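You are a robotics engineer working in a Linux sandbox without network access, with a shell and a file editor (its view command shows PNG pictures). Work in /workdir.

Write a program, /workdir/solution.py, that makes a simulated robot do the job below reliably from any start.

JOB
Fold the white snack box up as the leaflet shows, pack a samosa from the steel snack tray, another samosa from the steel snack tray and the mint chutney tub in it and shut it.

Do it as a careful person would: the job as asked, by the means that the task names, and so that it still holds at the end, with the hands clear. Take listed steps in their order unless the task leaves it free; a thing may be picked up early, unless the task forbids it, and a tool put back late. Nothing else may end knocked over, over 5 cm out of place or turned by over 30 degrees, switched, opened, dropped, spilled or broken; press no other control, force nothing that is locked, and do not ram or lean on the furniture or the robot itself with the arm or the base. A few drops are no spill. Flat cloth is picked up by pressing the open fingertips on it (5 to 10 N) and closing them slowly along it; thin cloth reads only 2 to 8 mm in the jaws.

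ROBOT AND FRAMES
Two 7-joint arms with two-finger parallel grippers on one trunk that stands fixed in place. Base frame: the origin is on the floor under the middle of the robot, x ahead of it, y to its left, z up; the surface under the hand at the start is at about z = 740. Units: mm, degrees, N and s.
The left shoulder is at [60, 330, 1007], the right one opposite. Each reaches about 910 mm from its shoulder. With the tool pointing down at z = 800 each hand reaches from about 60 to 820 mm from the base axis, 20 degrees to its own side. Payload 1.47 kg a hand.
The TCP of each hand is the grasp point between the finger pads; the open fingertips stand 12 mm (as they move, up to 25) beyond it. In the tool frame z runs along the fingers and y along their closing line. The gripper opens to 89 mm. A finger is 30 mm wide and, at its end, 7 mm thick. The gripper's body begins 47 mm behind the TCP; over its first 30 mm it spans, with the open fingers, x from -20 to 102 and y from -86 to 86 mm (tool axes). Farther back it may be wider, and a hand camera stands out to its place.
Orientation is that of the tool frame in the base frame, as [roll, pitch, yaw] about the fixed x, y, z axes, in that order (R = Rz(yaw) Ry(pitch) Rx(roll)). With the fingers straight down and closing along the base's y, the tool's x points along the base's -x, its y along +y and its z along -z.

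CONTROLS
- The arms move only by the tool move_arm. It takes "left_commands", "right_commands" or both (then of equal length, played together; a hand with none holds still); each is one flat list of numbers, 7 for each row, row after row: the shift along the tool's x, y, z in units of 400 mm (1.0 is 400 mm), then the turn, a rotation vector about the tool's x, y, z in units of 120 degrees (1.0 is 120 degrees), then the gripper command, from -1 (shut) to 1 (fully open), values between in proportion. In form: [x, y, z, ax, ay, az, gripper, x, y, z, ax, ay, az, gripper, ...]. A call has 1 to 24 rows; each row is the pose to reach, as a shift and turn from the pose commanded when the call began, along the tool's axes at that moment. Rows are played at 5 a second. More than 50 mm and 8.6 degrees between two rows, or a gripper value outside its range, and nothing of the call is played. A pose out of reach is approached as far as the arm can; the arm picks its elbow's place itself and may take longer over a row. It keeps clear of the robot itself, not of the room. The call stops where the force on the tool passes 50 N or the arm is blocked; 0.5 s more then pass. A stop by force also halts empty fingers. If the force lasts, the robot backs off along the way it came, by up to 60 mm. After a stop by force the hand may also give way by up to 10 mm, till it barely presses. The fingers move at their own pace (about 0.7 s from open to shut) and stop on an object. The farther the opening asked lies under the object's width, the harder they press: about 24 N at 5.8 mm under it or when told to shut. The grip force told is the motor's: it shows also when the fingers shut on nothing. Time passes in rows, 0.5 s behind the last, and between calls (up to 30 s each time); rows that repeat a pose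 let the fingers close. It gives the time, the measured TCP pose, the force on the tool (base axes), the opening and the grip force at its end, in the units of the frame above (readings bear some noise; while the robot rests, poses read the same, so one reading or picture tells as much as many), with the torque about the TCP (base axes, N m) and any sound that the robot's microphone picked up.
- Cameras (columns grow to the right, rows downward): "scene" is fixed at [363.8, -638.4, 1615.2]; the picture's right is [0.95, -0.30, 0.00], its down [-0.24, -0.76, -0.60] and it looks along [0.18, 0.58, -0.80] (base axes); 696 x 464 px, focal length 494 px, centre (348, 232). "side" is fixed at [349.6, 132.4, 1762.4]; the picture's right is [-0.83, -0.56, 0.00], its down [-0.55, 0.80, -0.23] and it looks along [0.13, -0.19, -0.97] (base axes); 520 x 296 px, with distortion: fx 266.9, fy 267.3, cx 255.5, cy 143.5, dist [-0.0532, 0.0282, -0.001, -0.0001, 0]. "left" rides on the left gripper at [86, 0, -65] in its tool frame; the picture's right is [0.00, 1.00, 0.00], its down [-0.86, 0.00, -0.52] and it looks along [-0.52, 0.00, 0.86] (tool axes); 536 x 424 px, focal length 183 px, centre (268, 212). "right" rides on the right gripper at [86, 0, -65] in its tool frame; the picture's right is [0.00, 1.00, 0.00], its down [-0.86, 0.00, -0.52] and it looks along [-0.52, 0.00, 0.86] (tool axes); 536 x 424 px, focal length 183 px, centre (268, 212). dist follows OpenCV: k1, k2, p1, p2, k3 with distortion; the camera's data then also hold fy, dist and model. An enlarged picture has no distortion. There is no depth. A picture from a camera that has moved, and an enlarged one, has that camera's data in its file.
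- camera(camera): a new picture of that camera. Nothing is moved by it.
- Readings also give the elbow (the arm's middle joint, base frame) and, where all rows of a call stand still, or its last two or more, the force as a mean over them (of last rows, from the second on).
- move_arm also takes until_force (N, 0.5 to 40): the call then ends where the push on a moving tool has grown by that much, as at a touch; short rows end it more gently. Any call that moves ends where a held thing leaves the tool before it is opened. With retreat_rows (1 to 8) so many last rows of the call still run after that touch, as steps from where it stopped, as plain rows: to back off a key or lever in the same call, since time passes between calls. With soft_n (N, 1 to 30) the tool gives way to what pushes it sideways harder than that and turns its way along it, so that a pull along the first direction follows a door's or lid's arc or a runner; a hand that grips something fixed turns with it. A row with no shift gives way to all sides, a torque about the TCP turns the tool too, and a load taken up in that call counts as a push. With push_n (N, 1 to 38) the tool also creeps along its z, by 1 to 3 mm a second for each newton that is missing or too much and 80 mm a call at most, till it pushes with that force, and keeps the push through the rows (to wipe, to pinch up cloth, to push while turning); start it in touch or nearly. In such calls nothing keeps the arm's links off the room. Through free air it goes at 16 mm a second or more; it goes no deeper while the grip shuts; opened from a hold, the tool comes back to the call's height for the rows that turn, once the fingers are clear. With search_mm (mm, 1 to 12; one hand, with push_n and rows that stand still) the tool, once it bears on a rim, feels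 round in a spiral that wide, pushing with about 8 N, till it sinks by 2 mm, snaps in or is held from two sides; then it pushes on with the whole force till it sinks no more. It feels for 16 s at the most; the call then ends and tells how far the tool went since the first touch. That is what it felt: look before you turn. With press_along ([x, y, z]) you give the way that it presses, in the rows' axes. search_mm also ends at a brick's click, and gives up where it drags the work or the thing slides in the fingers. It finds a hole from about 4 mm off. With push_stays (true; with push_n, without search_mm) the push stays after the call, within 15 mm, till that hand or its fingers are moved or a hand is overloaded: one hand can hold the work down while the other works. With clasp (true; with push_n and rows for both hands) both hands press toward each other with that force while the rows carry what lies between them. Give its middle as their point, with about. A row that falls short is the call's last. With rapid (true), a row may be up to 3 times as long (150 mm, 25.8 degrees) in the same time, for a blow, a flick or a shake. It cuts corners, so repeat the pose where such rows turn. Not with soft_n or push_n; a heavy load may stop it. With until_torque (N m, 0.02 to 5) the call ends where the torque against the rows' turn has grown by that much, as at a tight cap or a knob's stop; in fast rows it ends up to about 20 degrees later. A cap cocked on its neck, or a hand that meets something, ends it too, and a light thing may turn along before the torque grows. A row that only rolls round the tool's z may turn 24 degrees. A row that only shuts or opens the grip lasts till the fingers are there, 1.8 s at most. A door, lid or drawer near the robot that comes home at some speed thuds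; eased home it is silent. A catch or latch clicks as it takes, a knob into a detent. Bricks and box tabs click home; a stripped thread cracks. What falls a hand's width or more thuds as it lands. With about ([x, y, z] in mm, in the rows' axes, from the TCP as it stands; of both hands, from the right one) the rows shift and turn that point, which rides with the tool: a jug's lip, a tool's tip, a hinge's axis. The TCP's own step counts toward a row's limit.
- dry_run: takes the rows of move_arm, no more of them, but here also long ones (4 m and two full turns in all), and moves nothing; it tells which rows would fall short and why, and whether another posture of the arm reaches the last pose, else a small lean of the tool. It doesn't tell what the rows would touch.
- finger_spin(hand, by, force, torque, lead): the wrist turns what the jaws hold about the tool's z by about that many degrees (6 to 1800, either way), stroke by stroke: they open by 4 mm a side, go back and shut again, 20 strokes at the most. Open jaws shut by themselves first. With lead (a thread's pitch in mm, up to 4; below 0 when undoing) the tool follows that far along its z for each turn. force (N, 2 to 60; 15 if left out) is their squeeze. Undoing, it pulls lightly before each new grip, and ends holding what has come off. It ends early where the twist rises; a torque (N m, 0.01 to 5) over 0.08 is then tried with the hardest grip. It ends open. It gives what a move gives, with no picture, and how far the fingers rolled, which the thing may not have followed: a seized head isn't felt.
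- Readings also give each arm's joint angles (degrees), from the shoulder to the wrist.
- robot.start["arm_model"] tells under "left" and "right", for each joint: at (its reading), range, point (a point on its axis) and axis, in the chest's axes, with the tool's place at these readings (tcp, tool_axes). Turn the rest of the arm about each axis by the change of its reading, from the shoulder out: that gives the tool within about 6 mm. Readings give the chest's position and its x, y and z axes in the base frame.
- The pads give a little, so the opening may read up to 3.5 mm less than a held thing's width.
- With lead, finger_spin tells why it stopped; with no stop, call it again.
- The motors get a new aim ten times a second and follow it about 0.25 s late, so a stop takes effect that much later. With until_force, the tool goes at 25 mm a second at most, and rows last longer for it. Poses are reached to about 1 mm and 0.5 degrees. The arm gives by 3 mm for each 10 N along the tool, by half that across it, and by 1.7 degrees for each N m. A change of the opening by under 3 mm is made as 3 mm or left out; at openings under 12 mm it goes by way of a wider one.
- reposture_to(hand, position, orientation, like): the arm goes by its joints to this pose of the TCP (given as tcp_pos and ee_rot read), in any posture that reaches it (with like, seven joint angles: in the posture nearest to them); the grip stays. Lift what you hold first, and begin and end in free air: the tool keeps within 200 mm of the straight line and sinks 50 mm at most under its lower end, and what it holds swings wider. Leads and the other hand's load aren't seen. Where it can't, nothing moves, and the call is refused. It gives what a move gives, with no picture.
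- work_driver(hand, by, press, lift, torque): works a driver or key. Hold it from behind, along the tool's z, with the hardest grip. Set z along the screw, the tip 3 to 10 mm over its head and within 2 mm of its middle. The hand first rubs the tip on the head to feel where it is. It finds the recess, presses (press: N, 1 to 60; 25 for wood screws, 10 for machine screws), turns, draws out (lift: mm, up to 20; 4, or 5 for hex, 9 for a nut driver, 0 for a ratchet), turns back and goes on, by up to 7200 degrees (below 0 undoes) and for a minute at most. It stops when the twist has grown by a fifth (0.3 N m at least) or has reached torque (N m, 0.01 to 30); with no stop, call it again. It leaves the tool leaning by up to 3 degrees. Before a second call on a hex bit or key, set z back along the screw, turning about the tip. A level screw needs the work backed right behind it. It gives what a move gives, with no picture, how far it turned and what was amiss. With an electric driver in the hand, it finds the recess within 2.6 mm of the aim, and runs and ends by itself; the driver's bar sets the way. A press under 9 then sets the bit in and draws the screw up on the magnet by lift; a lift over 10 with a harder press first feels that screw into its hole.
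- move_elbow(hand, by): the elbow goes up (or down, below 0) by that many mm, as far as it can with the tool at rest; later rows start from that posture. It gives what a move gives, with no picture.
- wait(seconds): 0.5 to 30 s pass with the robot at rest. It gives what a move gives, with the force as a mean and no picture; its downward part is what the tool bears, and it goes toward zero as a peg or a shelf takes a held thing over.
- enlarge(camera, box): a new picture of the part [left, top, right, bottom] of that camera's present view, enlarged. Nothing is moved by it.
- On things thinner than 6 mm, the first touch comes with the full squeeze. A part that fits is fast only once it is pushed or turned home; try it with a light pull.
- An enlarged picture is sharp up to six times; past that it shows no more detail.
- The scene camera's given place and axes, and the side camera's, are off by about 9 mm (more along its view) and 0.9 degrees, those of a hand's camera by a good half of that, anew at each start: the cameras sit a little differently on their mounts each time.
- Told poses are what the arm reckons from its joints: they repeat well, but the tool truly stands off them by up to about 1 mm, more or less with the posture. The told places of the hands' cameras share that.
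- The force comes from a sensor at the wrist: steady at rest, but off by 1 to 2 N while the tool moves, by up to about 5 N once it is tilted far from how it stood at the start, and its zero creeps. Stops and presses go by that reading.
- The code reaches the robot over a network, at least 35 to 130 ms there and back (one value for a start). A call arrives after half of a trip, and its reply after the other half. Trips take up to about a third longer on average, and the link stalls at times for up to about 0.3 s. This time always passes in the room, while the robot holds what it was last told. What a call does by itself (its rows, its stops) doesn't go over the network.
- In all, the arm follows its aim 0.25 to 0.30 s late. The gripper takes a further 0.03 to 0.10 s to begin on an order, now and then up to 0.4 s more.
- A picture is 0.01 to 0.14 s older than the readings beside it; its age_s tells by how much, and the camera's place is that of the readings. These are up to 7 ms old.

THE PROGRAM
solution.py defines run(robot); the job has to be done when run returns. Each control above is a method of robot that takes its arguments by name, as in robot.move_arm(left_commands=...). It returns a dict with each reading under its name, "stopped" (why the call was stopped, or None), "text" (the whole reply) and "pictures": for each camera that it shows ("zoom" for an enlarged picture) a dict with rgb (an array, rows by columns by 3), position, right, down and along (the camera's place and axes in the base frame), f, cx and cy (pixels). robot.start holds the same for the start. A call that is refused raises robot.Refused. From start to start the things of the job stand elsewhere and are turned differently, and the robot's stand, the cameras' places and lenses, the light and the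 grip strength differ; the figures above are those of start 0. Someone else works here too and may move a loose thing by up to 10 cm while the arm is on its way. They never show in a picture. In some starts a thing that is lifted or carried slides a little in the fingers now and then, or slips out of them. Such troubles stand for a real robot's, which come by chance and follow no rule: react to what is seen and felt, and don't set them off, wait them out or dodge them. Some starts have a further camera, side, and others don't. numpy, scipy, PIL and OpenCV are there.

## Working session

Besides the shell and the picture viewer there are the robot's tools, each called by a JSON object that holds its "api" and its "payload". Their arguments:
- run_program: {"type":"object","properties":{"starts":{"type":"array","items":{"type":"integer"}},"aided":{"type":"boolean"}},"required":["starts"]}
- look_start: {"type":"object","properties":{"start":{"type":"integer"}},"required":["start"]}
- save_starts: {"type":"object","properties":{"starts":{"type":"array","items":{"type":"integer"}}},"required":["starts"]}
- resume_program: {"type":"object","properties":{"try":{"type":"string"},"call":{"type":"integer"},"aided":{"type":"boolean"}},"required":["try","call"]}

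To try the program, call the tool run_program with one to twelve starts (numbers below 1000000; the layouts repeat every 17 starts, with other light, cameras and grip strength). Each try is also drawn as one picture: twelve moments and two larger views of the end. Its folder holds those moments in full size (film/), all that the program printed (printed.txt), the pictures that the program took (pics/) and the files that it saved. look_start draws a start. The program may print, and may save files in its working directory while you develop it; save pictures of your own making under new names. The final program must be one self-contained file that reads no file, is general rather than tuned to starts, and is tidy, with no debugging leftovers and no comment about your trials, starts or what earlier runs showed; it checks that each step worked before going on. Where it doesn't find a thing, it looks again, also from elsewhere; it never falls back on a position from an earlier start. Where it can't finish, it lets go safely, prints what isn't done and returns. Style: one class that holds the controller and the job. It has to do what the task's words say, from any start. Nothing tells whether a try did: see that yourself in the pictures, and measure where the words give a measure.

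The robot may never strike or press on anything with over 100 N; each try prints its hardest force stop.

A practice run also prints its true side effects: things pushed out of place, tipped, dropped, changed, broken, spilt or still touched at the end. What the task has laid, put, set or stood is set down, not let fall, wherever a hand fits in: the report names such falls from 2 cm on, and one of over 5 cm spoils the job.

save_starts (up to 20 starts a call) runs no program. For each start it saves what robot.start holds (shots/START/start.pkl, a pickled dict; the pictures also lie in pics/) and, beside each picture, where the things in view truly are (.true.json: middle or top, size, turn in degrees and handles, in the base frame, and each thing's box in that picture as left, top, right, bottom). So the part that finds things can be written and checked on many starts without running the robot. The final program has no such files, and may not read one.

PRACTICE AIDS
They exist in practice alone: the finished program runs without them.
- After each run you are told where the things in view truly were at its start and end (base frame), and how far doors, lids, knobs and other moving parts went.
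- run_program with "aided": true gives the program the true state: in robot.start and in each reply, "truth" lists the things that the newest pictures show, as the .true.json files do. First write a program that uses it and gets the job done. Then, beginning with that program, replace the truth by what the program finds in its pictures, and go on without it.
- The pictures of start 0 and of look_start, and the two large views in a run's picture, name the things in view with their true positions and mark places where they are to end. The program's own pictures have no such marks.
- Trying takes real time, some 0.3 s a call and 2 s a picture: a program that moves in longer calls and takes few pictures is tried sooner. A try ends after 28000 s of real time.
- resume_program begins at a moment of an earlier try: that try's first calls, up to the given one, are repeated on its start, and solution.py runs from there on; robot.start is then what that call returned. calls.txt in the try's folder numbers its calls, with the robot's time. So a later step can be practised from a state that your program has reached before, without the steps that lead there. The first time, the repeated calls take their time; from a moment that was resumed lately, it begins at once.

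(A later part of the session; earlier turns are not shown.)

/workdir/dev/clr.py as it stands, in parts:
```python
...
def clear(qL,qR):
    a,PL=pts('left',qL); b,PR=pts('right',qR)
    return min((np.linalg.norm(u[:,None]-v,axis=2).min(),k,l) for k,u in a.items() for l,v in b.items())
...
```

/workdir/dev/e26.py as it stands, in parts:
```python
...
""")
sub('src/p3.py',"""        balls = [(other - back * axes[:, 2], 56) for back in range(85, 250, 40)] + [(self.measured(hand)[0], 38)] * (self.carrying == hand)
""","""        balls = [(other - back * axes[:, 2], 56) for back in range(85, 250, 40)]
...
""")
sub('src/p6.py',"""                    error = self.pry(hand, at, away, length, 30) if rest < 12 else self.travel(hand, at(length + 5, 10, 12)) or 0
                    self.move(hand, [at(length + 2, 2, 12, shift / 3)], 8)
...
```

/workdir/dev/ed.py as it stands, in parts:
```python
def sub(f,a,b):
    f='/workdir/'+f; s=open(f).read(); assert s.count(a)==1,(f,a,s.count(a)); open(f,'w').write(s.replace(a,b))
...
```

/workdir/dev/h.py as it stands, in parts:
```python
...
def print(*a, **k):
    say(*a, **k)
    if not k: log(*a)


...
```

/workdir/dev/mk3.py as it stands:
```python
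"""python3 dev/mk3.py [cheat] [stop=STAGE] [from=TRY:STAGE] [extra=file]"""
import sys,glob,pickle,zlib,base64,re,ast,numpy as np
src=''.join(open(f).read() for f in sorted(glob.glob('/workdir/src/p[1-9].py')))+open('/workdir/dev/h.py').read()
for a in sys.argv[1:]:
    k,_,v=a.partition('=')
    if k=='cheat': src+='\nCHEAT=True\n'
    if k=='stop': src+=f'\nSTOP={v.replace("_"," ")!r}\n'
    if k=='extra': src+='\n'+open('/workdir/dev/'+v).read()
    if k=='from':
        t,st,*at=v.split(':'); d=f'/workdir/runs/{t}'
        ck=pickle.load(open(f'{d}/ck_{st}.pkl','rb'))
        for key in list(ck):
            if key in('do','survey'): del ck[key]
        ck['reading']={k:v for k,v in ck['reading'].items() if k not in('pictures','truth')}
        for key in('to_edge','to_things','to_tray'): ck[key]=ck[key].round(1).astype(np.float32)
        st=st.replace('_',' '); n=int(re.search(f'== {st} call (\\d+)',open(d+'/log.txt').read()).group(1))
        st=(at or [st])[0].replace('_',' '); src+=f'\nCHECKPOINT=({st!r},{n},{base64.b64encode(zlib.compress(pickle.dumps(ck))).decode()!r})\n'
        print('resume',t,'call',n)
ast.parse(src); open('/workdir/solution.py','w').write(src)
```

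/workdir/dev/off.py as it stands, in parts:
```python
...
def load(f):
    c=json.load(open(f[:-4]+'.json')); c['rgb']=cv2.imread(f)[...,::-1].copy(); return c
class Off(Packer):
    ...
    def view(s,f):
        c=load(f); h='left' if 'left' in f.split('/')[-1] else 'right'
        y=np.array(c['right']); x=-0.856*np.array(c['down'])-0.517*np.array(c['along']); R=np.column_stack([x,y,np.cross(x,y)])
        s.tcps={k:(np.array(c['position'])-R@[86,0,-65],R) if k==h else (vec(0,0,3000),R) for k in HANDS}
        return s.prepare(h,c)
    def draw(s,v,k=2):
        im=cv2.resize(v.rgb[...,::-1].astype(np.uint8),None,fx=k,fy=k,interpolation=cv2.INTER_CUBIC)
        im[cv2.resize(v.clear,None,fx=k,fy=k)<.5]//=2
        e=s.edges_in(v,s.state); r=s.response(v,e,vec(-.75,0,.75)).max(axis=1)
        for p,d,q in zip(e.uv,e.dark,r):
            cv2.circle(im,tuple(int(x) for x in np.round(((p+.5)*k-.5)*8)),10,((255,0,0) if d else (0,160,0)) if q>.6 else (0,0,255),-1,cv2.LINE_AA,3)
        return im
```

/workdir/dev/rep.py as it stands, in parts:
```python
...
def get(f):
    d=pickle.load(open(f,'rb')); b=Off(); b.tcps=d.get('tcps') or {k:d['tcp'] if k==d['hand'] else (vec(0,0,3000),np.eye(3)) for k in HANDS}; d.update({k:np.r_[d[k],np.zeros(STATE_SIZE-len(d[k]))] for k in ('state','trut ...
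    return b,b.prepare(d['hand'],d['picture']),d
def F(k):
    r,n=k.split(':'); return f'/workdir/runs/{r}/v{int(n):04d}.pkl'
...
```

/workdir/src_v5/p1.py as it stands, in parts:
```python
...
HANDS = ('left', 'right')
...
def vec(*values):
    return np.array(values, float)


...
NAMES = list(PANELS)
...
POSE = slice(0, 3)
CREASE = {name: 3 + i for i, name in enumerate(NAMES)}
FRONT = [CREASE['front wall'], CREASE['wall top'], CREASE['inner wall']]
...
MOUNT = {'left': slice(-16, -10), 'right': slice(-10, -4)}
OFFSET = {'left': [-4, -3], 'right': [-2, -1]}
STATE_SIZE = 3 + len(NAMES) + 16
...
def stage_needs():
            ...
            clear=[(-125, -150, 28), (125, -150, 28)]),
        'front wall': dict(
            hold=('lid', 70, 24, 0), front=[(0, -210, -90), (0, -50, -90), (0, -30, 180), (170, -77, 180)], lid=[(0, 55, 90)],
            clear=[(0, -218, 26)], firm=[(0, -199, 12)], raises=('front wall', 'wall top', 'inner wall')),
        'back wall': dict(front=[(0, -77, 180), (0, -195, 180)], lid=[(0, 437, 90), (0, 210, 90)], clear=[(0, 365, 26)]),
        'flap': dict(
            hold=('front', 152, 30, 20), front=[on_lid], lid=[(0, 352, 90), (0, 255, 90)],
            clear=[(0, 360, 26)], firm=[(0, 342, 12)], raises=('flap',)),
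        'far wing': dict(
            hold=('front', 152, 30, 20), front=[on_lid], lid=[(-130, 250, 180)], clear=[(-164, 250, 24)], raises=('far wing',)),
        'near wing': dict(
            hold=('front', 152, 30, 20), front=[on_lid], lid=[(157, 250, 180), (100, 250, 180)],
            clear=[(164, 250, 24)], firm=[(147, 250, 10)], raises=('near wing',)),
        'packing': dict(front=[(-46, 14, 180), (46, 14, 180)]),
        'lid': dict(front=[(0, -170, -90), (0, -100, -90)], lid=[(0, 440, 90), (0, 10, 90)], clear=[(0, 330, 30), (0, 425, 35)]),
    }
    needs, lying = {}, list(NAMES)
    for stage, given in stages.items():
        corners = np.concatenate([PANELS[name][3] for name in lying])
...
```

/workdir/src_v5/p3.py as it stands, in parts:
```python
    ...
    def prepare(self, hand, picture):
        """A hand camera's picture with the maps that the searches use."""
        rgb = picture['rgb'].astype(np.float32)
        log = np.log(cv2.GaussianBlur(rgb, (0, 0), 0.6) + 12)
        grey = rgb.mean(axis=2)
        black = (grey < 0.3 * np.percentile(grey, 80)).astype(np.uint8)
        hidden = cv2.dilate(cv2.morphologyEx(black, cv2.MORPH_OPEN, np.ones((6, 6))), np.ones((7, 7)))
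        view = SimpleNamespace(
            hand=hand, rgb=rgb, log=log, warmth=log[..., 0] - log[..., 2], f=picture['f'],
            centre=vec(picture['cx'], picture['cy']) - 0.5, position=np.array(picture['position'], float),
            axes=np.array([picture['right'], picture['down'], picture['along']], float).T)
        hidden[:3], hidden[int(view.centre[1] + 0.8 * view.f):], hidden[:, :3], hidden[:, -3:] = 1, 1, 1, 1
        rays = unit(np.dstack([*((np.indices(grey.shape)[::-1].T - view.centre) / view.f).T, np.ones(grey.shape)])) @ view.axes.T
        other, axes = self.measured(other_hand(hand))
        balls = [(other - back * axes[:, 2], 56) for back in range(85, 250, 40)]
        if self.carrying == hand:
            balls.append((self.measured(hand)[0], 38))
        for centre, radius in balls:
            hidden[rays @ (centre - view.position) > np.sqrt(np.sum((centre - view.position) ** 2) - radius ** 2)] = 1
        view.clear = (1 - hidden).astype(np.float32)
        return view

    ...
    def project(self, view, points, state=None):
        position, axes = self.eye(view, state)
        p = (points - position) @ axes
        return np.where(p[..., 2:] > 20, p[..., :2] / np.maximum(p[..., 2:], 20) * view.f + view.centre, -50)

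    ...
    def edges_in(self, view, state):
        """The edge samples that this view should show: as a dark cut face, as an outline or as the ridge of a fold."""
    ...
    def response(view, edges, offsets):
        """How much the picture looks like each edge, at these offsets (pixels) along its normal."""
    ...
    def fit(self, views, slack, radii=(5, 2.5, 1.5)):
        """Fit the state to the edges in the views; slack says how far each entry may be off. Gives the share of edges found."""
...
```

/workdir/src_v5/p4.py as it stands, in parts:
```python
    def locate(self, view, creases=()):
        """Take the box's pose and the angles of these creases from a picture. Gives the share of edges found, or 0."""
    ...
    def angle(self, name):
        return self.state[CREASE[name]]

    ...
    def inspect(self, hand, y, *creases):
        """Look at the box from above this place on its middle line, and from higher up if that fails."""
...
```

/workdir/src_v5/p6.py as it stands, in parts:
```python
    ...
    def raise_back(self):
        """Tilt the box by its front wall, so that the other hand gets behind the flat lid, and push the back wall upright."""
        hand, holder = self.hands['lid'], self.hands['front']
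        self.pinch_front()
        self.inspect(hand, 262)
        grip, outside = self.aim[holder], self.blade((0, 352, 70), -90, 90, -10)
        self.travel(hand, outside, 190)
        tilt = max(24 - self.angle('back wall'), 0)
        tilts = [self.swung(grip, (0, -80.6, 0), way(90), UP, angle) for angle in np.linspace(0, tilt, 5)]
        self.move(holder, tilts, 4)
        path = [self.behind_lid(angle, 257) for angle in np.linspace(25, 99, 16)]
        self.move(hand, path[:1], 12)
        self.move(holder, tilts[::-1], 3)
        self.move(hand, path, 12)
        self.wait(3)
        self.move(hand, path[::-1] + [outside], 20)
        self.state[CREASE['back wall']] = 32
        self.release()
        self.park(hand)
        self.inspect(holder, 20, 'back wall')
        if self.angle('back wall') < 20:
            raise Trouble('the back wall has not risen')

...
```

```bash
cd /workdir; ls runs/106_start225/pics | tail -20; tail -32 runs/106_start225/calls.txt | tr '\n' ';'; echo; ls runs/106_start222/pics | tail -24; cat tile.py; cat dev/rep.py | head -40
```

```text
195_left.json
195_left.png
221_left.json
221_left.png
227_right.json
227_right.png
242_left.json
242_left.png
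250_left.json
250_left.png
255_right.json
255_right.png
257_right.json
257_right.png
266_left.json
266_left.png
271_right.json
271_right.png
273_right.json
273_right.png
206 448.5 s move_arm;207 449.8 s move_arm;208 451.8 s move_arm;209 453.8 s move_arm;210 453.9 s camera;211 459.2 s move_arm;212 461.2 s move_arm;213 462.6 s move_arm;214 464.7 s move_arm;215 464.7 s camera;216 467.9 s move_arm;217 468.0 s camera;218 470.2 s move_arm;219 471.4 s move_arm;220 473.5 s move_arm;221 474.5 s move_arm;222 476.1 s move_arm;223 478.2 s move_arm;224 482.0 s move_arm;225 482.1 s camera;226 487.4 s move_arm;227 489.4 s move_arm;228 490.9 s move_arm;229 492.9 s move_arm;230 492.9 s camera;231 496.3 s move_arm;232 496.4 s camera;233 498.5 s move_arm;234 499.8 s move_arm;235 501.8 s move_arm;236 502.8 s move_arm;237 504.4 s move_arm;
401_left.json
401_left.png
403_left.json
403_left.png
405_left.json
405_left.png
427_left.json
427_left.png
431_left.json
431_left.png
433_left.json
433_left.png
435_left.json
435_left.png
443_left.json
443_left.png
447_left.json
447_left.png
450_left.json
450_left.png
452_left.json
452_left.png
477_left.json
477_left.png
import sys,cv2,numpy as np
out=sys.argv[1]; n=int(sys.argv[2]); f=sys.argv[3:]
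ims=[cv2.imread(i) for i in f]
h=max(i.shape[0] for i in ims); w=max(i.shape[1] for i in ims)
o=[]
for i,name in zip(ims,f):
    c=np.zeros((h,w,3),np.uint8); c[:i.shape[0],:i.shape[1]]=i
    cv2.putText(c,name.split('/')[-1][:-4],(3,14),0,0.5,(0,255,255),1); o.append(c)
while len(o)%n: o.append(o[0]*0)
im=np.vstack([np.hstack(o[k:k+n]) for k in range(0,len(o),n)])
cv2.imwrite(out,im)
from off import *
import pickle,os
SHORT = {n: {'lid': 'lid', 'flap': 'flap', 'wall top': 'top', 'inner wall': 'inn', 'front wall': 'front', 'back wall': 'back'}.get(n) or ''.join(w[0] for w in n.split()).upper() for n in NAMES}
def get(f):
    d=pickle.load(open(f,'rb')); b=Off(); b.tcps=d.get('tcps') or {k:d['tcp'] if k==d['hand'] else (vec(0,0,3000),np.eye(3)) for k in HANDS}; d.update({k:np.r_[d[k],np.zeros(STATE_SIZE-len(d[k]))] for k in ('state','truth') if d[k] is not None}); b.state=d['state'].copy(); b.handedness=d['handedness']; b.tint=d['tint']; b.carrying=d.get('carrying')
    return b,b.prepare(d['hand'],d['picture']),d
def F(k):
    r,n=k.split(':'); return f'/workdir/runs/{r}/v{int(n):04d}.pkl'
if __name__=='__main__':
    ims=[]
    mode=sys.argv[1]
    for k in sys.argv[3:]:
        b,v,d=get(F(k))
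        if mode=='true':
            b.state=d['truth']; sl=np.zeros(STATE_SIZE); sl[POSE]=1,1,.5; print(k,b.fit([v],sl))
        elif mode=='loc': print(b.locate(v,d.get('creases',())),(b.state-d['truth'])[:3+len(NAMES)].round())
        im=b.draw(v) if mode!='raw' else cv2.resize(v.rgb[...,::-1].astype(np.uint8),None,fx=2,fy=2,interpolation=cv2.INTER_CUBIC)
        cv2.putText(im,k,(5,20),0,.7,(0,255,255),2); ims.append(im)
    n=int(sys.argv[2])
    while len(ims)%n: ims.append(ims[0]*0)
    im=np.vstack([np.hstack(ims[i:i+n]) for i in range(0,len(ims),n)])
    if im.shape[1]>2200: im=cv2.resize(im,None,fx=2100/im.shape[1],fy=2100/im.shape[1],interpolation=cv2.INTER_AREA)
    cv2.imwrite('/workdir/v/a.png',im)
```

```bash
cd /workdir; P=runs/106_start225/pics; Q=runs/106_start222/pics; python3 tile.py v/a.png 3 $P/227_right.png $P/242_left.png $P/250_left.png $P/255_right.png $P/257_right.png $Q/452_left.png; grep -n "camera" runs/106_start225/calls.txt | tail -12 | tr '\n' ';'; ls $P | grep png | tr '\n' ' '; cat $P/242_left.json; cat dev/off.py
```

```text
142:142 307.1 s camera;144:144 309.6 s camera;160:160 351.4 s camera;184:184 397.3 s camera;189:189 407.3 s camera;203:203 443.5 s camera;210:210 453.9 s camera;215:215 464.7 s camera;217:217 468.0 s camera;225:225 482.1 s camera;230:230 492.9 s camera;232:232 496.4 s camera;000_left.png 000_right.png 000_scene.png 000_side.png 009_left.png 010_right.png 012_left.png 013_right.png 016_left.png 017_right.png 020_left.png 021_right.png 026_left.png 041_left.png 049_right.png 078_right.png 081_right.png 118_right.png 120_right.png 130_right.png 132_right.png 141_right.png 147_right.png 154_left.png 163_left.png 165_left.png 174_left.png 177_left.png 195_left.png 221_left.png 227_right.png 242_left.png 250_left.png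 255_right.png 257_right.png 266_left.png 271_right.png 273_right.png {"position": [398.8, -114.2, 994.6], "right": [0.9994, 0.0322, -0.0014], "down": [0.0283, -0.8552, 0.5175], "along": [0.0156, -0.5173, -0.8556], "f": 183.4, "cx": 268.0, "cy": 212.0, "age_s": 0.037}import sys,json,glob,time,cv2,numpy as np
np.set_printoptions(precision=2,suppress=True,linewidth=200)
src=open('/workdir/src/p1.py').read()+open('/workdir/src/p2.py').read()+''.join(open(f).read() for f in sorted(glob.glob('/workdir/src/p[3-9].py')))
exec(src)
def load(f):
    c=json.load(open(f[:-4]+'.json')); c['rgb']=cv2.imread(f)[...,::-1].copy(); return c
class Off(Packer):
    def __init__(s): s.state=np.zeros(STATE_SIZE); s.handedness=1; s.carrying=None; s.shoulder={'left':vec(60,330,1007),'right':vec(60,-330,1007)}
    def measured(s,h): return s.tcps[h]
    def view(s,f):
        c=load(f); h='left' if 'left' in f.split('/')[-1] else 'right'
        y=np.array(c['right']); x=-0.856*np.array(c['down'])-0.517*np.array(c['along']); R=np.column_stack([x,y,np.cross(x,y)])
        s.tcps={k:(np.array(c['position'])-R@[86,0,-65],R) if k==h else (vec(0,0,3000),R) for k in HANDS}
        return s.prepare(h,c)
    def draw(s,v,k=2):
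        im=cv2.resize(v.rgb[...,::-1].astype(np.uint8),None,fx=k,fy=k,interpolation=cv2.INTER_CUBIC)
        im[cv2.resize(v.clear,None,fx=k,fy=k)<.5]//=2
        e=s.edges_in(v,s.state); r=s.response(v,e,vec(-.75,0,.75)).max(axis=1)
        for p,d,q in zip(e.uv,e.dark,r):
            cv2.circle(im,tuple(int(x) for x in np.round(((p+.5)*k-.5)*8)),10,((255,0,0) if d else (0,160,0)) if q>.6 else (0,0,255),-1,cv2.LINE_AA,3)
        return im
```

View /workdir/v/a.png

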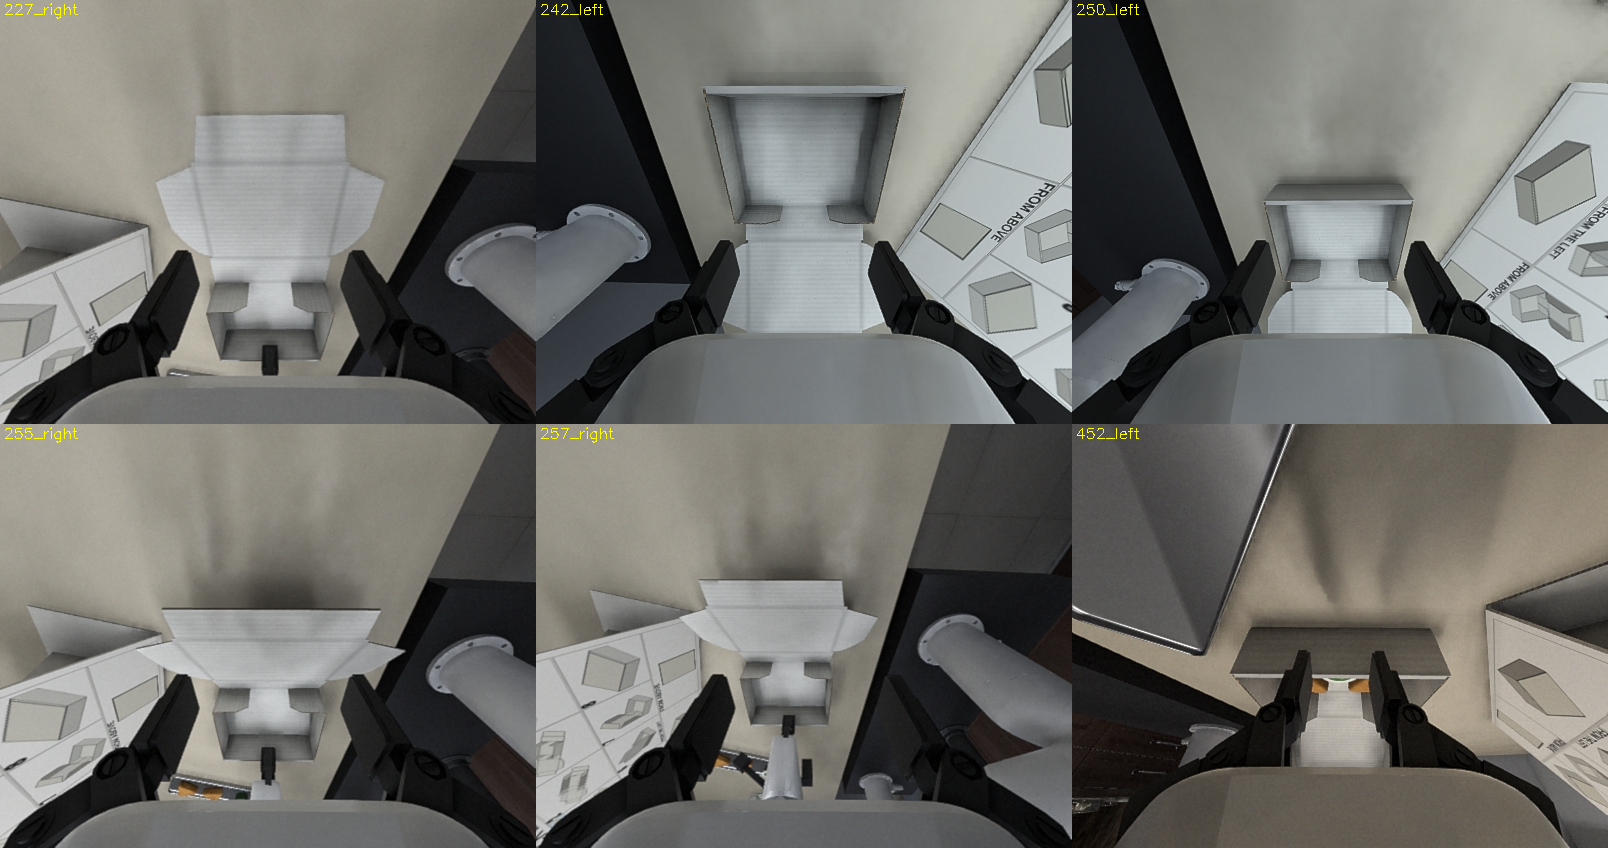

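```bash
cd /workdir; cat > dev/r225.py <<'E'
from off import *
P='/workdir/runs/106_start225/pics/'
b=Off(); views=[b.view(P+n+'.png') for n in '009_left 010_right 012_left 013_right 016_left 017_right 020_left 021_right'.split()]
b.state[POSE]=408,-214,185
slack=np.zeros(STATE_SIZE); slack[POSE]=20,20,5
for h in HANDS: slack[MOUNT[h]],slack[OFFSET[h]]=(5,5,8,.6,.6,.6),1.5
print(b.fit(views,slack,(12,8,5,2.5,1.5)),b.state[POSE],b.state[-16:]); b.state[-4:]=0
for n in NAMES:
    if 'side' in n or 'ear' in n: b.state[CREASE[n]]=90
b.state[FRONT]=90,89,91; b.state[POSE]=400,-178,182
base=b.state.copy()
if __name__=='__main__':
  print(b.locate(b.view(P+'227_right.png')),b.state[:3+len(NAMES)])
  b.state[CREASE['back wall']]=32; s0=b.state.copy()
  v=b.view(P+'242_left.png'); print(b.locate(v,('back wall',)),b.state[:3+len(NAMES)]); ims=[b.draw(v)]
  for a in range(0,61,4):
    b.state=s0.copy(); b.state[CREASE['back wall']]=a; sl=np.zeros(STATE_SIZE); sl[POSE]=6,6,2; f=b.fit([v],sl)
    e=b.edges_in(v,b.state); sw=np.isin(e.panel,[NAMES.index(o) for o in ('back wall','lid','flap','near wing','far wing')])&(e.flat[:,1]>88)
    st=np.tanh(b.response(v,e,vec(-1,0,1)).max(axis=1).clip(0)**2)
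    print(a,'%.2f'%f,sw.sum(),'%.1f'%np.sum(st[sw]-.3))
    if a==32: ims.append(b.draw(v))
  cv2.imwrite('/workdir/v/a.png',np.hstack([i[100:720,250:850] for i in ims]))
E
cd dev; python3 r225.py
```

```text
0.9954007884362681 [ 408.44 -214.54  185.3 ] [  0.64   3.7  -10.87   0.1    0.06  -0.07  -0.77   2.38  -0.82   0.62  -0.17   0.06  -0.61  -0.61   0.6    0.62]
0.8380952380952381 [ 400.7  -180.08  181.97    0.     90.     89.     91.      0.      0.      0.     88.3    83.1    90.52   90.     89.12    0.     90.61   90.  ]
0.75 [ 402.81 -179.28  182.04    0.     90.     89.     91.     17.21    0.      0.     89.16   86.22   84.91   90.     91.68    0.     85.23   90.  ]
0 0.53 92 -11.3
4 0.52 94 -13.7
8 0.53 97 -12.9
12 0.50 96 -12.6
16 0.50 94 4.1
20 0.58 89 -2.2
24 0.54 88 -4.5
28 0.57 85 -3.6
32 0.69 52 10.6
36 0.66 46 4.8
40 0.64 42 4.7
44 0.63 40 3.7
48 0.62 37 0.7
52 0.63 32 -0.7
56 0.65 27 -2.8
60 0.66 25 -2.4
```

View /workdir/v/a.png

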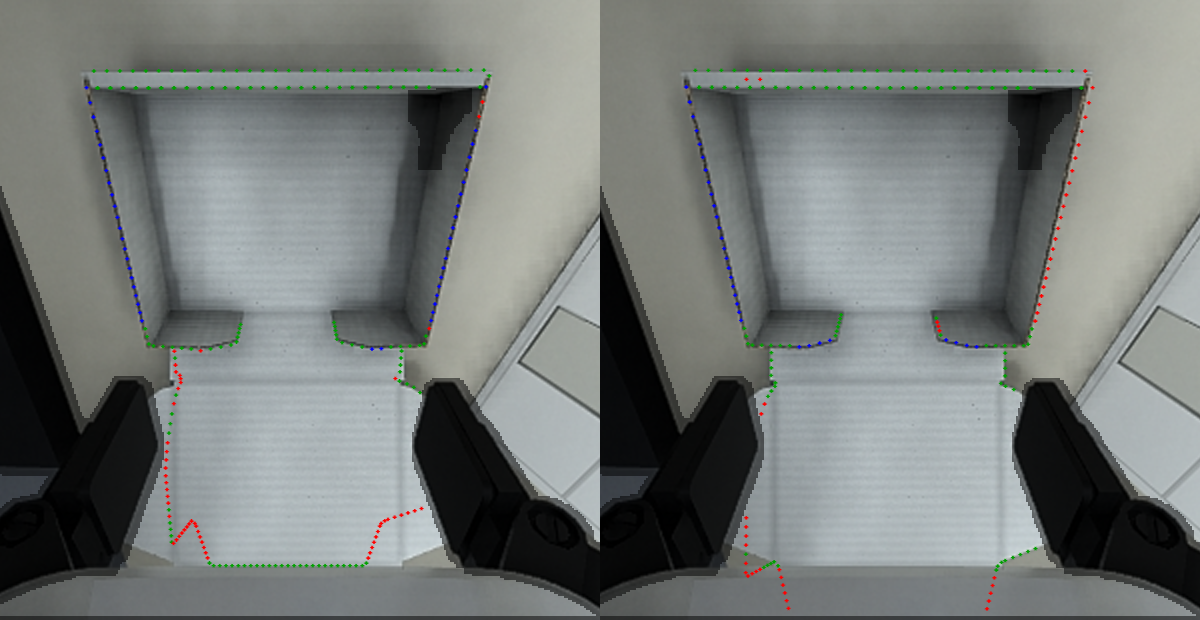

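```bash
cd /workdir/dev; cat > body.py <<'E'
from off import *
import pickle,os
rows=[];seen=set()
for d in sorted(glob.glob('/workdir/runs/09[2-9]_*')+glob.glob('/workdir/runs/10[35]_*')):
    n=d.split('start')[1]
    if n in seen or not os.path.exists(d+'/ck_sides.pkl'): continue
    ck=pickle.load(open(d+'/ck_sides.pkl','rb'))
    if len(ck['state'])!=STATE_SIZE: continue
    seen.add(n)
    for h in HANDS:
        fs=sorted(glob.glob(d+f'/pics/*_{h}.png'))[1:9]
        if len(fs)<4: continue
        G=np.median([abs(np.gradient(np.log(cv2.imread(f)[:,250:286].mean(axis=(1,2))+10))) for f in fs],axis=0)
        c=json.load(open(fs[0][:-4]+'.json'))
        g=G[300:422]; r=300+np.argmax(g>max(0.4*g.max(),0.02)) if g.max()>0.02 else 424
        rows.append((int(n),h=='left',r,c['f'],c['cy'],*ck['state'][MOUNT[h]]))
rows=np.array(rows,float); np.save('/tmp/body.npy',rows)
t=(rows[:,2]-rows[:,4])/rows[:,3]
print(len(rows),np.percentile(t,[0,2,5,10,25,50,75,95]), 'f',rows[:,3].min(),rows[:,3].max(),'mount sd',rows[:,5:].std(0),rows[:,5:].min(0),rows[:,5:].max(0))
ok=rows[:,2]<415
def pred(p,R): return np.tan(np.arctan2(p[0]-R[:,6],p[1]-R[:,7])+np.radians(R[:,8]))*R[:,3]+R[:,4]
r=least_squares(lambda p:pred(p,rows[ok])-rows[ok,2],[35,38],loss='cauchy',f_scale=3); print(r.x,np.percentile(r.fun,[0,5,25,50,75,95,100]))
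print(pred(r.x,np.array([[0,0,0,183.4,212,0.64,3.7,-10.87,0.1,0,0],[0,0,0,183.4,212,-.77,2.38,-.82,.62,0,0]])))
E
python3 body.py
```

```text
96 [0.48 0.48 0.48 0.49 0.53 0.59 0.84 1.02] f 183.4 183.4 mount sd [3.02 2.97 5.69 0.33 0.35 0.31] [ -6.6   -7.64 -15.27  -0.75  -0.9   -0.67] [ 8.7   6.14 16.87  0.88  0.87  0.72]
[46.31 51.7 ] [-17.06  -6.33   0.19  52.33  78.92 110.25 134.38]
[337.35 368.79]
```

```bash
cd /workdir/dev; sed -i 's/\[1:9\]/[1:40:2]/; s/g=G\[300:422\]; r=300+np.argmax(g>max(0.4\*g.max(),0.02)) if g.max()>0.02 else 424/g=G[305:422]; r=305+np.argmax(g) if g.max()>0.04 else 424/' body.py; python3 body.py; python3 - <<'E'
import numpy as np
np.set_printoptions(precision=1,suppress=True,linewidth=200)
r=np.load('/tmp/body.npy'); r=r[np.argsort(r[:,2])]; print(r[:14][:,[0,1,2,5,6,7,8]]); print(r[::8][:,[0,1,2,5,6,7,8]])
E
```

```text
96 [0.51 0.54 0.57 0.59 0.78 0.88 0.95 1.11] f 183.4 183.4 mount sd [3.02 2.97 5.69 0.33 0.35 0.31] [ -6.6   -7.64 -15.27  -0.75  -0.9   -0.67] [ 8.7   6.14 16.87  0.88  0.87  0.72]
[43.33 47.49] [-15.24  -7.96  -2.     0.56   4.18 119.56 149.96]
[337.01 370.9 ]
[[180.    0.  305.   -4.   -3.4   9.2  -0. ]
 [151.    1.  308.    1.5  -1.    9.8   0.2]
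 [193.    0.  312.   -1.1   2.6   3.3  -0.5]
 [188.    0.  312.    3.    4.3   2.9  -0. ]
 [174.    1.  315.    2.6  -0.8   7.8  -0.5]
 [151.    0.  316.   -4.   -1.9   4.7  -0.4]
 [182.    0.  318.   -3.8  -2.6   6.1   0.1]
 [141.    1.  319.   -2.3  -0.2  16.9  -0.4]
 [165.    0.  320.   -1.9  -3.4   5.2   0.3]
 [149.    0.  321.    4.   -0.3   4.5   0.5]
 [138.    0.  321.   -2.4  -5.8   4.3   0.4]
 [154.    0.  321.   -0.9   2.8  14.3   0.4]
 [190.    0.  322.   -1.6  -2.6  11.3  -0.1]
 [155.    0.  323.    2.7  -4.7   9.5   0.4]]
[[180.    0.  305.   -4.   -3.4   9.2  -0. ]
 [165.    0.  320.   -1.9  -3.4   5.2   0.3]
 [153.    1.  343.    1.2  -0.4 -11.5  -0.3]
 [158.    0.  355.   -2.9   4.5  -1.9  -0.2]
 [148.    0.  365.    1.5   1.7  -1.8  -0.3]
 [150.    0.  367.   -3.    3.   -0.6   0.3]
 [137.    1.  373.    2.4   2.6   0.7  -0.3]
 [187.    1.  377.   -0.6   1.4   2.1  -0.1]
 [149.    1.  381.   -2.8  -1.7  -0.1  -0.4]
 [139.    0.  387.    0.4  -0.9   0.5   0.2]
 [177.    1.  395.    2.1   0.8   4.1   0.3]
 [147.    1.  411.    2.7  -2.9   3.3  -0.3]]
```

```bash
cd /workdir; python3 - <<'E'
import sys; sys.path.insert(0,'dev')
from ed import *
sub('src/p3.py',"""        hidden[:3], hidden[int(view.centre[1] + 0.8 * view.f):], hidden[:, :3], hidden[:, -3:] = 1, 1, 1, 1
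""","""        gripper_body = int(self.project(view, view.position + view.axes @ (0, 38, 47.5))[1])
        hidden[:3], hidden[min(gripper_body, len(hidden) - 3):], hidden[:, :3], hidden[:, -3:] = 1, 1, 1, 1
""")
sub('src/p6.py',"""        self.inspect(hand, 262)
""","""        self.inspect(hand, 262, 'back wall')
""")
sub('src/p6.py',"self.inspect(holder, 20, 'back wall')","self.inspect(hand, 262, 'back wall')")
E
cd dev; cat > t225.py <<'E'
from r225 import *
def t(f,prior,cr=('back wall',)):
    b.state=base.copy(); b.state[CREASE['back wall']]=prior; r=b.locate(b.view(P+f+'.png'),cr); print(f,prior,'%.2f'%r,b.state[POSE],b.angle('back wall'))
for f in ('242_left','227_right','255_right','257_right'):
    for p in (0,17,32): t(f,p)
E
python3 t225.py
```

```text
0.9954007884362681 [ 408.44 -214.54  185.3 ] [  0.64   3.7  -10.87   0.1    0.06  -0.07  -0.77   2.38  -0.82   0.62  -0.17   0.06  -0.61  -0.61   0.6    0.62]
242_left 0 0.91 [ 401.56 -179.3   182.1 ] 34.76722380802506
242_left 17 0.91 [ 401.45 -179.28  182.09] 34.645299751528995
242_left 32 0.91 [ 401.88 -179.29  182.13] 33.12282689823675
227_right 0 0.83 [ 400.68 -180.08  181.99] -0.09123187681224793
227_right 17 0.82 [ 400.87 -180.04  181.95] -0.08722251611817541
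227_right 32 0.84 [ 400.81 -180.05  181.96] -0.11093693281575058
255_right 0 0.85 [ 400.41 -178.93  182.  ] 31.67599570624995
255_right 17 0.85 [ 400.28 -178.97  182.02] 31.682808178853705
255_right 32 0.84 [ 400.45 -178.97  182.  ] 31.685688093388826
257_right 0 0.82 [ 399.14 -180.91  182.2 ] 32.041477439061296
257_right 17 0.82 [ 399.58 -180.76  182.12] 32.014029483485274
257_right 32 0.82 [ 399.5  -180.66  182.13] 31.982447385058677
```

```bash
cd /workdir/dev; cat > reg.py <<'E'
from rep import *
fs=sorted(sum((glob.glob(f'/workdir/runs/{p}/v*.pkl') for p in sys.argv[2:]),[]))[::int(sys.argv[1])]
n=0; old=[];new=[]
for f in fs:
    b,v,d=get(f)
    if 'result' not in d or d['truth'] is None: continue
    r=b.locate(v,d['creases']); n+=1
    idx=[0,1,2]+[CREASE[c] for c in d['creases']]
    eo,en=(d['result']-d['truth'])[idx],(b.state-d['truth'])[idx]
    old.append(abs(eo[:3])); new.append(abs(en[:3]))
    if not r or abs(eo-en).max()>1.5: print(f[14:],'%.2f'%r,d['creases'],eo,en)
print(n,np.mean(old,0),np.mean(new,0),np.max(old,0),np.max(new,0))
E
(timeout 550 python3 reg.py 1 '105_*' > /tmp/r1.txt &  timeout 550 python3 reg.py 2 '103_*' '09?_start153' '09?_start141' '09?_start154' > /tmp/r2.txt; wait); cat /tmp/r1.txt /tmp/r2.txt | cut -c1-200
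```

```text
105_start175/v0254.pkl 0.95 ('back wall',) [ 0.47  0.48 -0.23 -0.51] [ 0.14  0.38 -0.24  2.82]
105_start175/v0323.pkl 0.00 () [ 0.41  0.59 -0.09] [ 3.86 -5.58 -0.09]
105_start181/v0295.pkl 0.00 () [-0.05  0.38  0.18] [ 1.2  -0.01 -0.05]
105_start181/v0406.pkl 0.00 () [-0.89 -4.66 -0.48] [-1.06 -1.2  -0.72]
105_start187/v0272.pkl 0.00 () [0.39 0.01 0.23] [ 3.47 -4.68  0.2 ]
105_start187/v0379.pkl 0.00 () [ 0.47 -2.55  0.05] [-0.07 -0.74  0.22]
105_start188/v0295.pkl 0.00 () [ 0.86 -0.21 -0.39] [ 3.73 -5.99 -0.5 ]
105_start190/v0214.pkl 0.92 ('floor',) [ 1.38 -0.22  0.06 -2.72] [ 1.36 -0.23  0.07 -1.02]
105_start190/v0296.pkl 0.00 () [1.29 1.85 0.09] [ 3.65 -2.04 -0.09]
105_start190/v0408.pkl 0.00 () [ 0.7  -4.86  0.56] [-0.   -0.99  0.16]
105_start193/v0268.pkl 0.00 () [-0.1   0.98  0.4 ] [ 1.97 -2.12  0.45]
258 [0.67 0.81 0.28] [0.71 0.84 0.28] [5.97 4.86 1.01] [5.97 5.99 1.03]
092_start141/v0277.pkl 0.00 () [-0.83  2.03  0.26] [-0.83  2.03  0.26]
093_start141/v0322.pkl 0.00 () [ 0.84  0.56 -0.27] [ 2.25 -4.    0.44]
097_start153/v0307.pkl 0.00 () [-1.53 -6.03  0.61] [ 1.99 -4.93  0.44]
097_start153/v0419.pkl 0.00 () [ 0.57 -2.51  0.1 ] [ 0.25 -2.55  0.28]
103_start171/v0314.pkl 0.00 () [0.93 0.46 0.16] [ 2.54 -2.31  0.33]
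103_start175/v0329.pkl 0.00 () [0.33 0.41 0.15] [ 2.45 -4.73  0.3 ]
103_start175/v0440.pkl 0.76 () [ 1.29 -4.98  0.28] [-0.04  0.51 -0.25]
103_start177/v0372.pkl 0.00 () [1.19 0.81 0.59] [ 3.52 -2.23  0.06]
103_start181/v0331.pkl 0.00 () [-0.62 -0.07 -0.15] [ 0.63 -0.23 -0.18]
103_start182/v0382.pkl 0.00 () [ 0.35 -0.39  0.28] [ 0.28 -1.06  0.  ]
103_start184/v0397.pkl 0.00 () [ 0.22 -4.53  0.13] [ 0.06 -0.66 -0.14]
103_start186/v0269.pkl 0.00 () [-0.77  0.47  0.07] [ 2.16 -0.46  0.07]
103_start186/v0375.pkl 0.00 () [-0.94 -4.8   0.3 ] [-1.97 -1.03  0.1 ]
264 [0.62 0.93 0.23] [0.66 0.93 0.23] [6.2  6.03 0.69] [6.2  4.93 0.69]
```

{"api": "save_starts", "payload": {"starts": [230,231,232,233,234,235,236,237,238,239,240,241,242,243,244,245,246,247,248,249]}}

```text
shots/230: start.pkl, pics/000_scene.true.json, pics/000_right.true.json, pics/000_left.true.json, pics/000_side.true.json
shots/231: start.pkl, pics/000_scene.true.json, pics/000_right.true.json, pics/000_left.true.json, pics/000_side.true.json
shots/232: start.pkl, pics/000_scene.true.json, pics/000_right.true.json, pics/000_left.true.json, pics/000_side.true.json
shots/233: start.pkl, pics/000_scene.true.json, pics/000_right.true.json, pics/000_left.true.json, pics/000_side.true.json
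shots/234: start.pkl, pics/000_scene.true.json, pics/000_right.true.json, pics/000_left.true.json, pics/000_side.true.json
shots/235: start.pkl, pics/000_scene.true.json, pics/000_right.true.json, pics/000_left.true.json, pics/000_side.true.json
shots/236: start.pkl, pics/000_scene.true.json, pics/000_right.true.json, pics/000_left.true.json, pics/000_side.true.json
shots/237: start.pkl, pics/000_scene.true.json, pics/000_right.true.json, pics/000_left.true.json, pics/000_side.true.json
shots/238: start.pkl, pics/000_scene.true.json, pics/000_right.true.json, pics/000_left.true.json, pics/000_side.true.json
shots/239: start.pkl, pics/000_scene.true.json, pics/000_right.true.json, pics/000_left.true.json, pics/000_side.true.json
shots/240: start.pkl, pics/000_scene.true.json, pics/000_right.true.json, pics/000_left.true.json, pics/000_side.true.json
shots/241: start.pkl, pics/000_scene.true.json, pics/000_right.true.json, pics/000_left.true.json, pics/000_side.true.json
shots/242: start.pkl, pics/000_scene.true.json, pics/000_right.true.json, pics/000_left.true.json, pics/000_side.true.json
shots/243: start.pkl, pics/000_scene.true.json, pics/000_right.true.json, pics/000_left.true.json, pics/000_side.true.json
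shots/244: start.pkl, pics/000_scene.true.json, pics/000_right.true.json, pics/000_left.true.json, pics/000_side.true.json
shots/245: start.pkl, pics/000_scene.true.json, pics/000_right.true.json, pics/000_left.true.json, pics/000_side.true.json
shots/246: start.pkl, pics/000_scene.true.json, pics/000_right.true.json, pics/000_left.true.json, pics/000_side.true.json
shots/247: start.pkl, pics/000_scene.true.json, pics/000_right.true.json, pics/000_left.true.json, pics/000_side.true.json
shots/248: start.pkl, pics/000_scene.true.json, pics/000_right.true.json, pics/000_left.true.json, pics/000_side.true.json
shots/249: start.pkl, pics/000_scene.true.json, pics/000_right.true.json, pics/000_left.true.json, pics/000_side.true.json
```

```bash
cd /workdir/dev; cat > reg2.py <<'E'
from rep import *
for k in '105_start175:323 105_start181:295 105_start181:406 105_start187:272 105_start187:379 105_start188:295 105_start190:408 103_start186:375 103_start177:372'.split():
    b,v,d=get(F(k)); s=b.state.copy(); r=b.locate(v); row=int(b.project(v, v.position + v.axes @ (0, 38, 47.5))[1])
    b.state=s.copy(); v.clear[358:]=0; r2=b.locate(v)
    t=[l for l in open('/workdir/runs/'+k.split(':')[0]+'/trace.txt') if l.startswith(k.split(':')[1]+' ')][0].split()[2]
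    L=[l.strip() for l in open('/workdir/runs/'+k.split(':')[0]+'/log.txt') if l.startswith('  #'+k.split(':')[1]+' ')]
    print(k,row,'%.2f %.2f'%(r,r2),t,L,d['carrying'])
E
python3 reg2.py
```

```text
105_start175:323 325 0.00 0.00 get_ready>set_upright>photograph ['#323 714s 0.88 [ 0.4  0.6 -0.1] NFE:90(-4)'] None
105_start181:295 343 0.00 0.00 get_ready>set_upright>photograph ['#295 650s 0.90 [-0.1  0.4  0.2] NBE:89(-5) NFE:90(-6)'] None
105_start181:406 343 0.00 0.00 shut>photograph ['#406 850s 0.78 [-0.9 -4.7 -0.5] back:88(+5) lid:92(-5) flap:88(-14) NFE:90(-9) FBE:90(-4) FFE:90(-8)'] None
105_start187:272 358 0.00 0.00 get_ready>set_upright>photograph ['#272 606s 0.87 [0.4 0.  0.2] NFE:90(-6) FFE:90(-5)'] None
105_start187:379 358 0.00 0.00 shut>photograph ['#379 813s 0.69 [ 0.5 -2.5  0. ] NFE:90(-5) FFE:90(-6)'] None
105_start188:295 336 0.00 0.00 get_ready>set_upright>photograph ['#295 657s 0.89 [ 0.9 -0.2 -0.4]'] None
105_start190:408 362 0.00 0.00 shut>photograph ['#408 880s 0.79 [ 0.7 -4.9  0.6] back:88(+8) lid:92(-7) flap:88(-11) NBE:90(-7) NFE:90(-9) FBE:90(-7)'] None
103_start186:375 357 0.00 0.00 shut>photograph ['#375 809s 0.80 [-0.9 -4.8  0.3] back:88(+6) lid:92(-6) flap:88(-14)'] None
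103_start177:372 370 0.00 0.00 shut>photograph ['#372 792s 0.79 [1.2 0.8 0.6] flap:88(-5)'] None
```

{"api": "save_starts", "payload": {"starts": [250,251,252,253,254,255,256,257,258,259,260,261,262,263,264,265,266,267,268,269]}}

```text
shots/250: start.pkl, pics/000_scene.true.json, pics/000_right.true.json, pics/000_left.true.json, pics/000_side.true.json
shots/251: start.pkl, pics/000_scene.true.json, pics/000_right.true.json, pics/000_left.true.json, pics/000_side.true.json
shots/252: start.pkl, pics/000_scene.true.json, pics/000_right.true.json, pics/000_left.true.json, pics/000_side.true.json
shots/253: start.pkl, pics/000_scene.true.json, pics/000_right.true.json, pics/000_left.true.json, pics/000_side.true.json
shots/254: start.pkl, pics/000_scene.true.json, pics/000_right.true.json, pics/000_left.true.json, pics/000_side.true.json
shots/255: start.pkl, pics/000_scene.true.json, pics/000_right.true.json, pics/000_left.true.json, pics/000_side.true.json
shots/256: start.pkl, pics/000_scene.true.json, pics/000_right.true.json, pics/000_left.true.json, pics/000_side.true.json
shots/257: start.pkl, pics/000_scene.true.json, pics/000_right.true.json, pics/000_left.true.json, pics/000_side.true.json
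shots/258: start.pkl, pics/000_scene.true.json, pics/000_right.true.json, pics/000_left.true.json, pics/000_side.true.json
shots/259: start.pkl, pics/000_scene.true.json, pics/000_right.true.json, pics/000_left.true.json, pics/000_side.true.json
shots/260: start.pkl, pics/000_scene.true.json, pics/000_right.true.json, pics/000_left.true.json, pics/000_side.true.json
shots/261: start.pkl, pics/000_scene.true.json, pics/000_right.true.json, pics/000_left.true.json, pics/000_side.true.json
shots/262: start.pkl, pics/000_scene.true.json, pics/000_right.true.json, pics/000_left.true.json, pics/000_side.true.json
shots/263: start.pkl, pics/000_scene.true.json, pics/000_right.true.json, pics/000_left.true.json, pics/000_side.true.json
shots/264: start.pkl, pics/000_scene.true.json, pics/000_right.true.json, pics/000_left.true.json, pics/000_side.true.json
shots/265: start.pkl, pics/000_scene.true.json, pics/000_right.true.json, pics/000_left.true.json, pics/000_side.true.json
shots/266: start.pkl, pics/000_scene.true.json, pics/000_right.true.json, pics/000_left.true.json, pics/000_side.true.json
shots/267: start.pkl, pics/000_scene.true.json, pics/000_right.true.json, pics/000_left.true.json, pics/000_side.true.json
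shots/268: start.pkl, pics/000_scene.true.json, pics/000_right.true.json, pics/000_left.true.json, pics/000_side.true.json
shots/269: start.pkl, pics/000_scene.true.json, pics/000_right.true.json, pics/000_left.true.json, pics/000_side.true.json
```

{"api": "save_starts", "payload": {"starts": [270,271,272,273,274,275,276,277,278,279,280,281,282,283,284,285,286,287,288,289]}}

```text
shots/270: start.pkl, pics/000_scene.true.json, pics/000_right.true.json, pics/000_left.true.json, pics/000_side.true.json
shots/271: start.pkl, pics/000_scene.true.json, pics/000_right.true.json, pics/000_left.true.json, pics/000_side.true.json
shots/272: start.pkl, pics/000_scene.true.json, pics/000_right.true.json, pics/000_left.true.json, pics/000_side.true.json
shots/273: start.pkl, pics/000_scene.true.json, pics/000_right.true.json, pics/000_left.true.json, pics/000_side.true.json
shots/274: start.pkl, pics/000_scene.true.json, pics/000_right.true.json, pics/000_left.true.json, pics/000_side.true.json
shots/275: start.pkl, pics/000_scene.true.json, pics/000_right.true.json, pics/000_left.true.json, pics/000_side.true.json
shots/276: start.pkl, pics/000_scene.true.json, pics/000_right.true.json, pics/000_left.true.json, pics/000_side.true.json
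shots/277: start.pkl, pics/000_scene.true.json, pics/000_right.true.json, pics/000_left.true.json, pics/000_side.true.json
shots/278: start.pkl, pics/000_scene.true.json, pics/000_right.true.json, pics/000_left.true.json, pics/000_side.true.json
shots/279: start.pkl, pics/000_scene.true.json, pics/000_right.true.json, pics/000_left.true.json, pics/000_side.true.json
shots/280: start.pkl, pics/000_scene.true.json, pics/000_right.true.json, pics/000_left.true.json, pics/000_side.true.json
shots/281: start.pkl, pics/000_scene.true.json, pics/000_right.true.json, pics/000_left.true.json, pics/000_side.true.json
shots/282: start.pkl, pics/000_scene.true.json, pics/000_right.true.json, pics/000_left.true.json, pics/000_side.true.json
shots/283: start.pkl, pics/000_scene.true.json, pics/000_right.true.json, pics/000_left.true.json, pics/000_side.true.json
shots/284: start.pkl, pics/000_scene.true.json, pics/000_right.true.json, pics/000_left.true.json, pics/000_side.true.json
shots/285: start.pkl, pics/000_scene.true.json, pics/000_right.true.json, pics/000_left.true.json, pics/000_side.true.json
shots/286: start.pkl, pics/000_scene.true.json, pics/000_right.true.json, pics/000_left.true.json, pics/000_side.true.json
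shots/287: start.pkl, pics/000_scene.true.json, pics/000_right.true.json, pics/000_left.true.json, pics/000_side.true.json
shots/288: start.pkl, pics/000_scene.true.json, pics/000_right.true.json, pics/000_left.true.json, pics/000_side.true.json
shots/289: start.pkl, pics/000_scene.true.json, pics/000_right.true.json, pics/000_left.true.json, pics/000_side.true.json
```

```bash
cd /workdir; cat > dev/extreme.py <<'E'
import sys,cv2,numpy as np,pickle
np.set_printoptions(precision=2,suppress=True,linewidth=200)
R=[];N=list(range(int(sys.argv[1]),int(sys.argv[2])))
for n in N:
    row=[]
    for h in ('left','right'):
        im=cv2.imread(f'shots/{n}/pics/000_{h}.png').astype(np.float32); g=im.mean(2)
        dark=cv2.morphologyEx((g<45).astype(np.uint8),cv2.MORPH_OPEN,np.ones((5,5)))
        p=abs(np.gradient(np.log(cv2.blur(g[:,200:336],(1,1))+10),axis=0)); p=np.percentile(p,30,axis=1)[310:422]
        body=310+np.argmax(p) if p.max()>.03 else 424
        c=im[60:300,150:390].reshape(-1,3); top=c[c.mean(1)>np.percentile(c.mean(1),70)].mean(0)
        noise=np.median(abs(g-cv2.GaussianBlur(g,(0,0),1))[60:300,150:390])
        gr=np.hypot(*np.gradient(g)); sharp=np.percentile(gr,99.5)/np.percentile(np.hypot(*np.gradient(cv2.GaussianBlur(g,(0,0),1.5))),99.5)
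        row.append([body,top.mean(),np.log(top[2]/top[0]),np.log(top[1]**2/top[0]/top[2]),noise,sharp])
    R.append(row)
R=np.array(R)
for i,k in enumerate('body bright warm green noise sharp'.split()):
    lo,hi=R[:,:,i].min(1),R[:,:,i].max(1)
    print(k,'median %.2f'%np.median(R[:,:,i]),'low',[(N[j],round(float(lo[j]),2)) for j in np.argsort(lo)[:5]],'high',[(N[j],round(float(hi[j]),2)) for j in np.argsort(-hi)[:5]])
E
python3 dev/extreme.py 230 290
```

```text
body median 381.00 low [(232, 314.0), (270, 314.0), (280, 316.0), (271, 317.0), (285, 338.0)] high [(245, 424.0), (259, 424.0), (260, 424.0), (267, 424.0), (279, 424.0)]
bright median 175.70 low [(237, 118.94), (262, 139.59), (276, 140.73), (252, 143.28), (268, 145.76)] high [(280, 226.48), (247, 226.31), (263, 221.92), (232, 220.6), (284, 219.79)]
warm median 0.05 low [(252, -0.14), (263, -0.09), (245, -0.09), (273, -0.08), (255, -0.08)] high [(250, 0.21), (241, 0.2), (262, 0.2), (258, 0.16), (261, 0.15)]
green median 0.04 low [(237, -0.02), (273, -0.02), (260, -0.01), (279, -0.01), (230, -0.01)] high [(233, 0.1), (236, 0.09), (258, 0.09), (238, 0.08), (274, 0.08)]
noise median 0.99 low [(257, 0.4), (233, 0.43), (235, 0.47), (269, 0.49), (250, 0.49)] high [(287, 1.69), (289, 1.63), (274, 1.62), (256, 1.57), (250, 1.55)]
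sharp median 2.22 low [(284, 1.51), (280, 1.54), (250, 1.55), (255, 1.62), (270, 1.62)] high [(282, 3.66), (270, 3.38), (258, 3.38), (278, 3.31), (287, 3.24)]
```

```bash
cd /workdir; python3 dev/mk3.py
```

```text
(no output)
```

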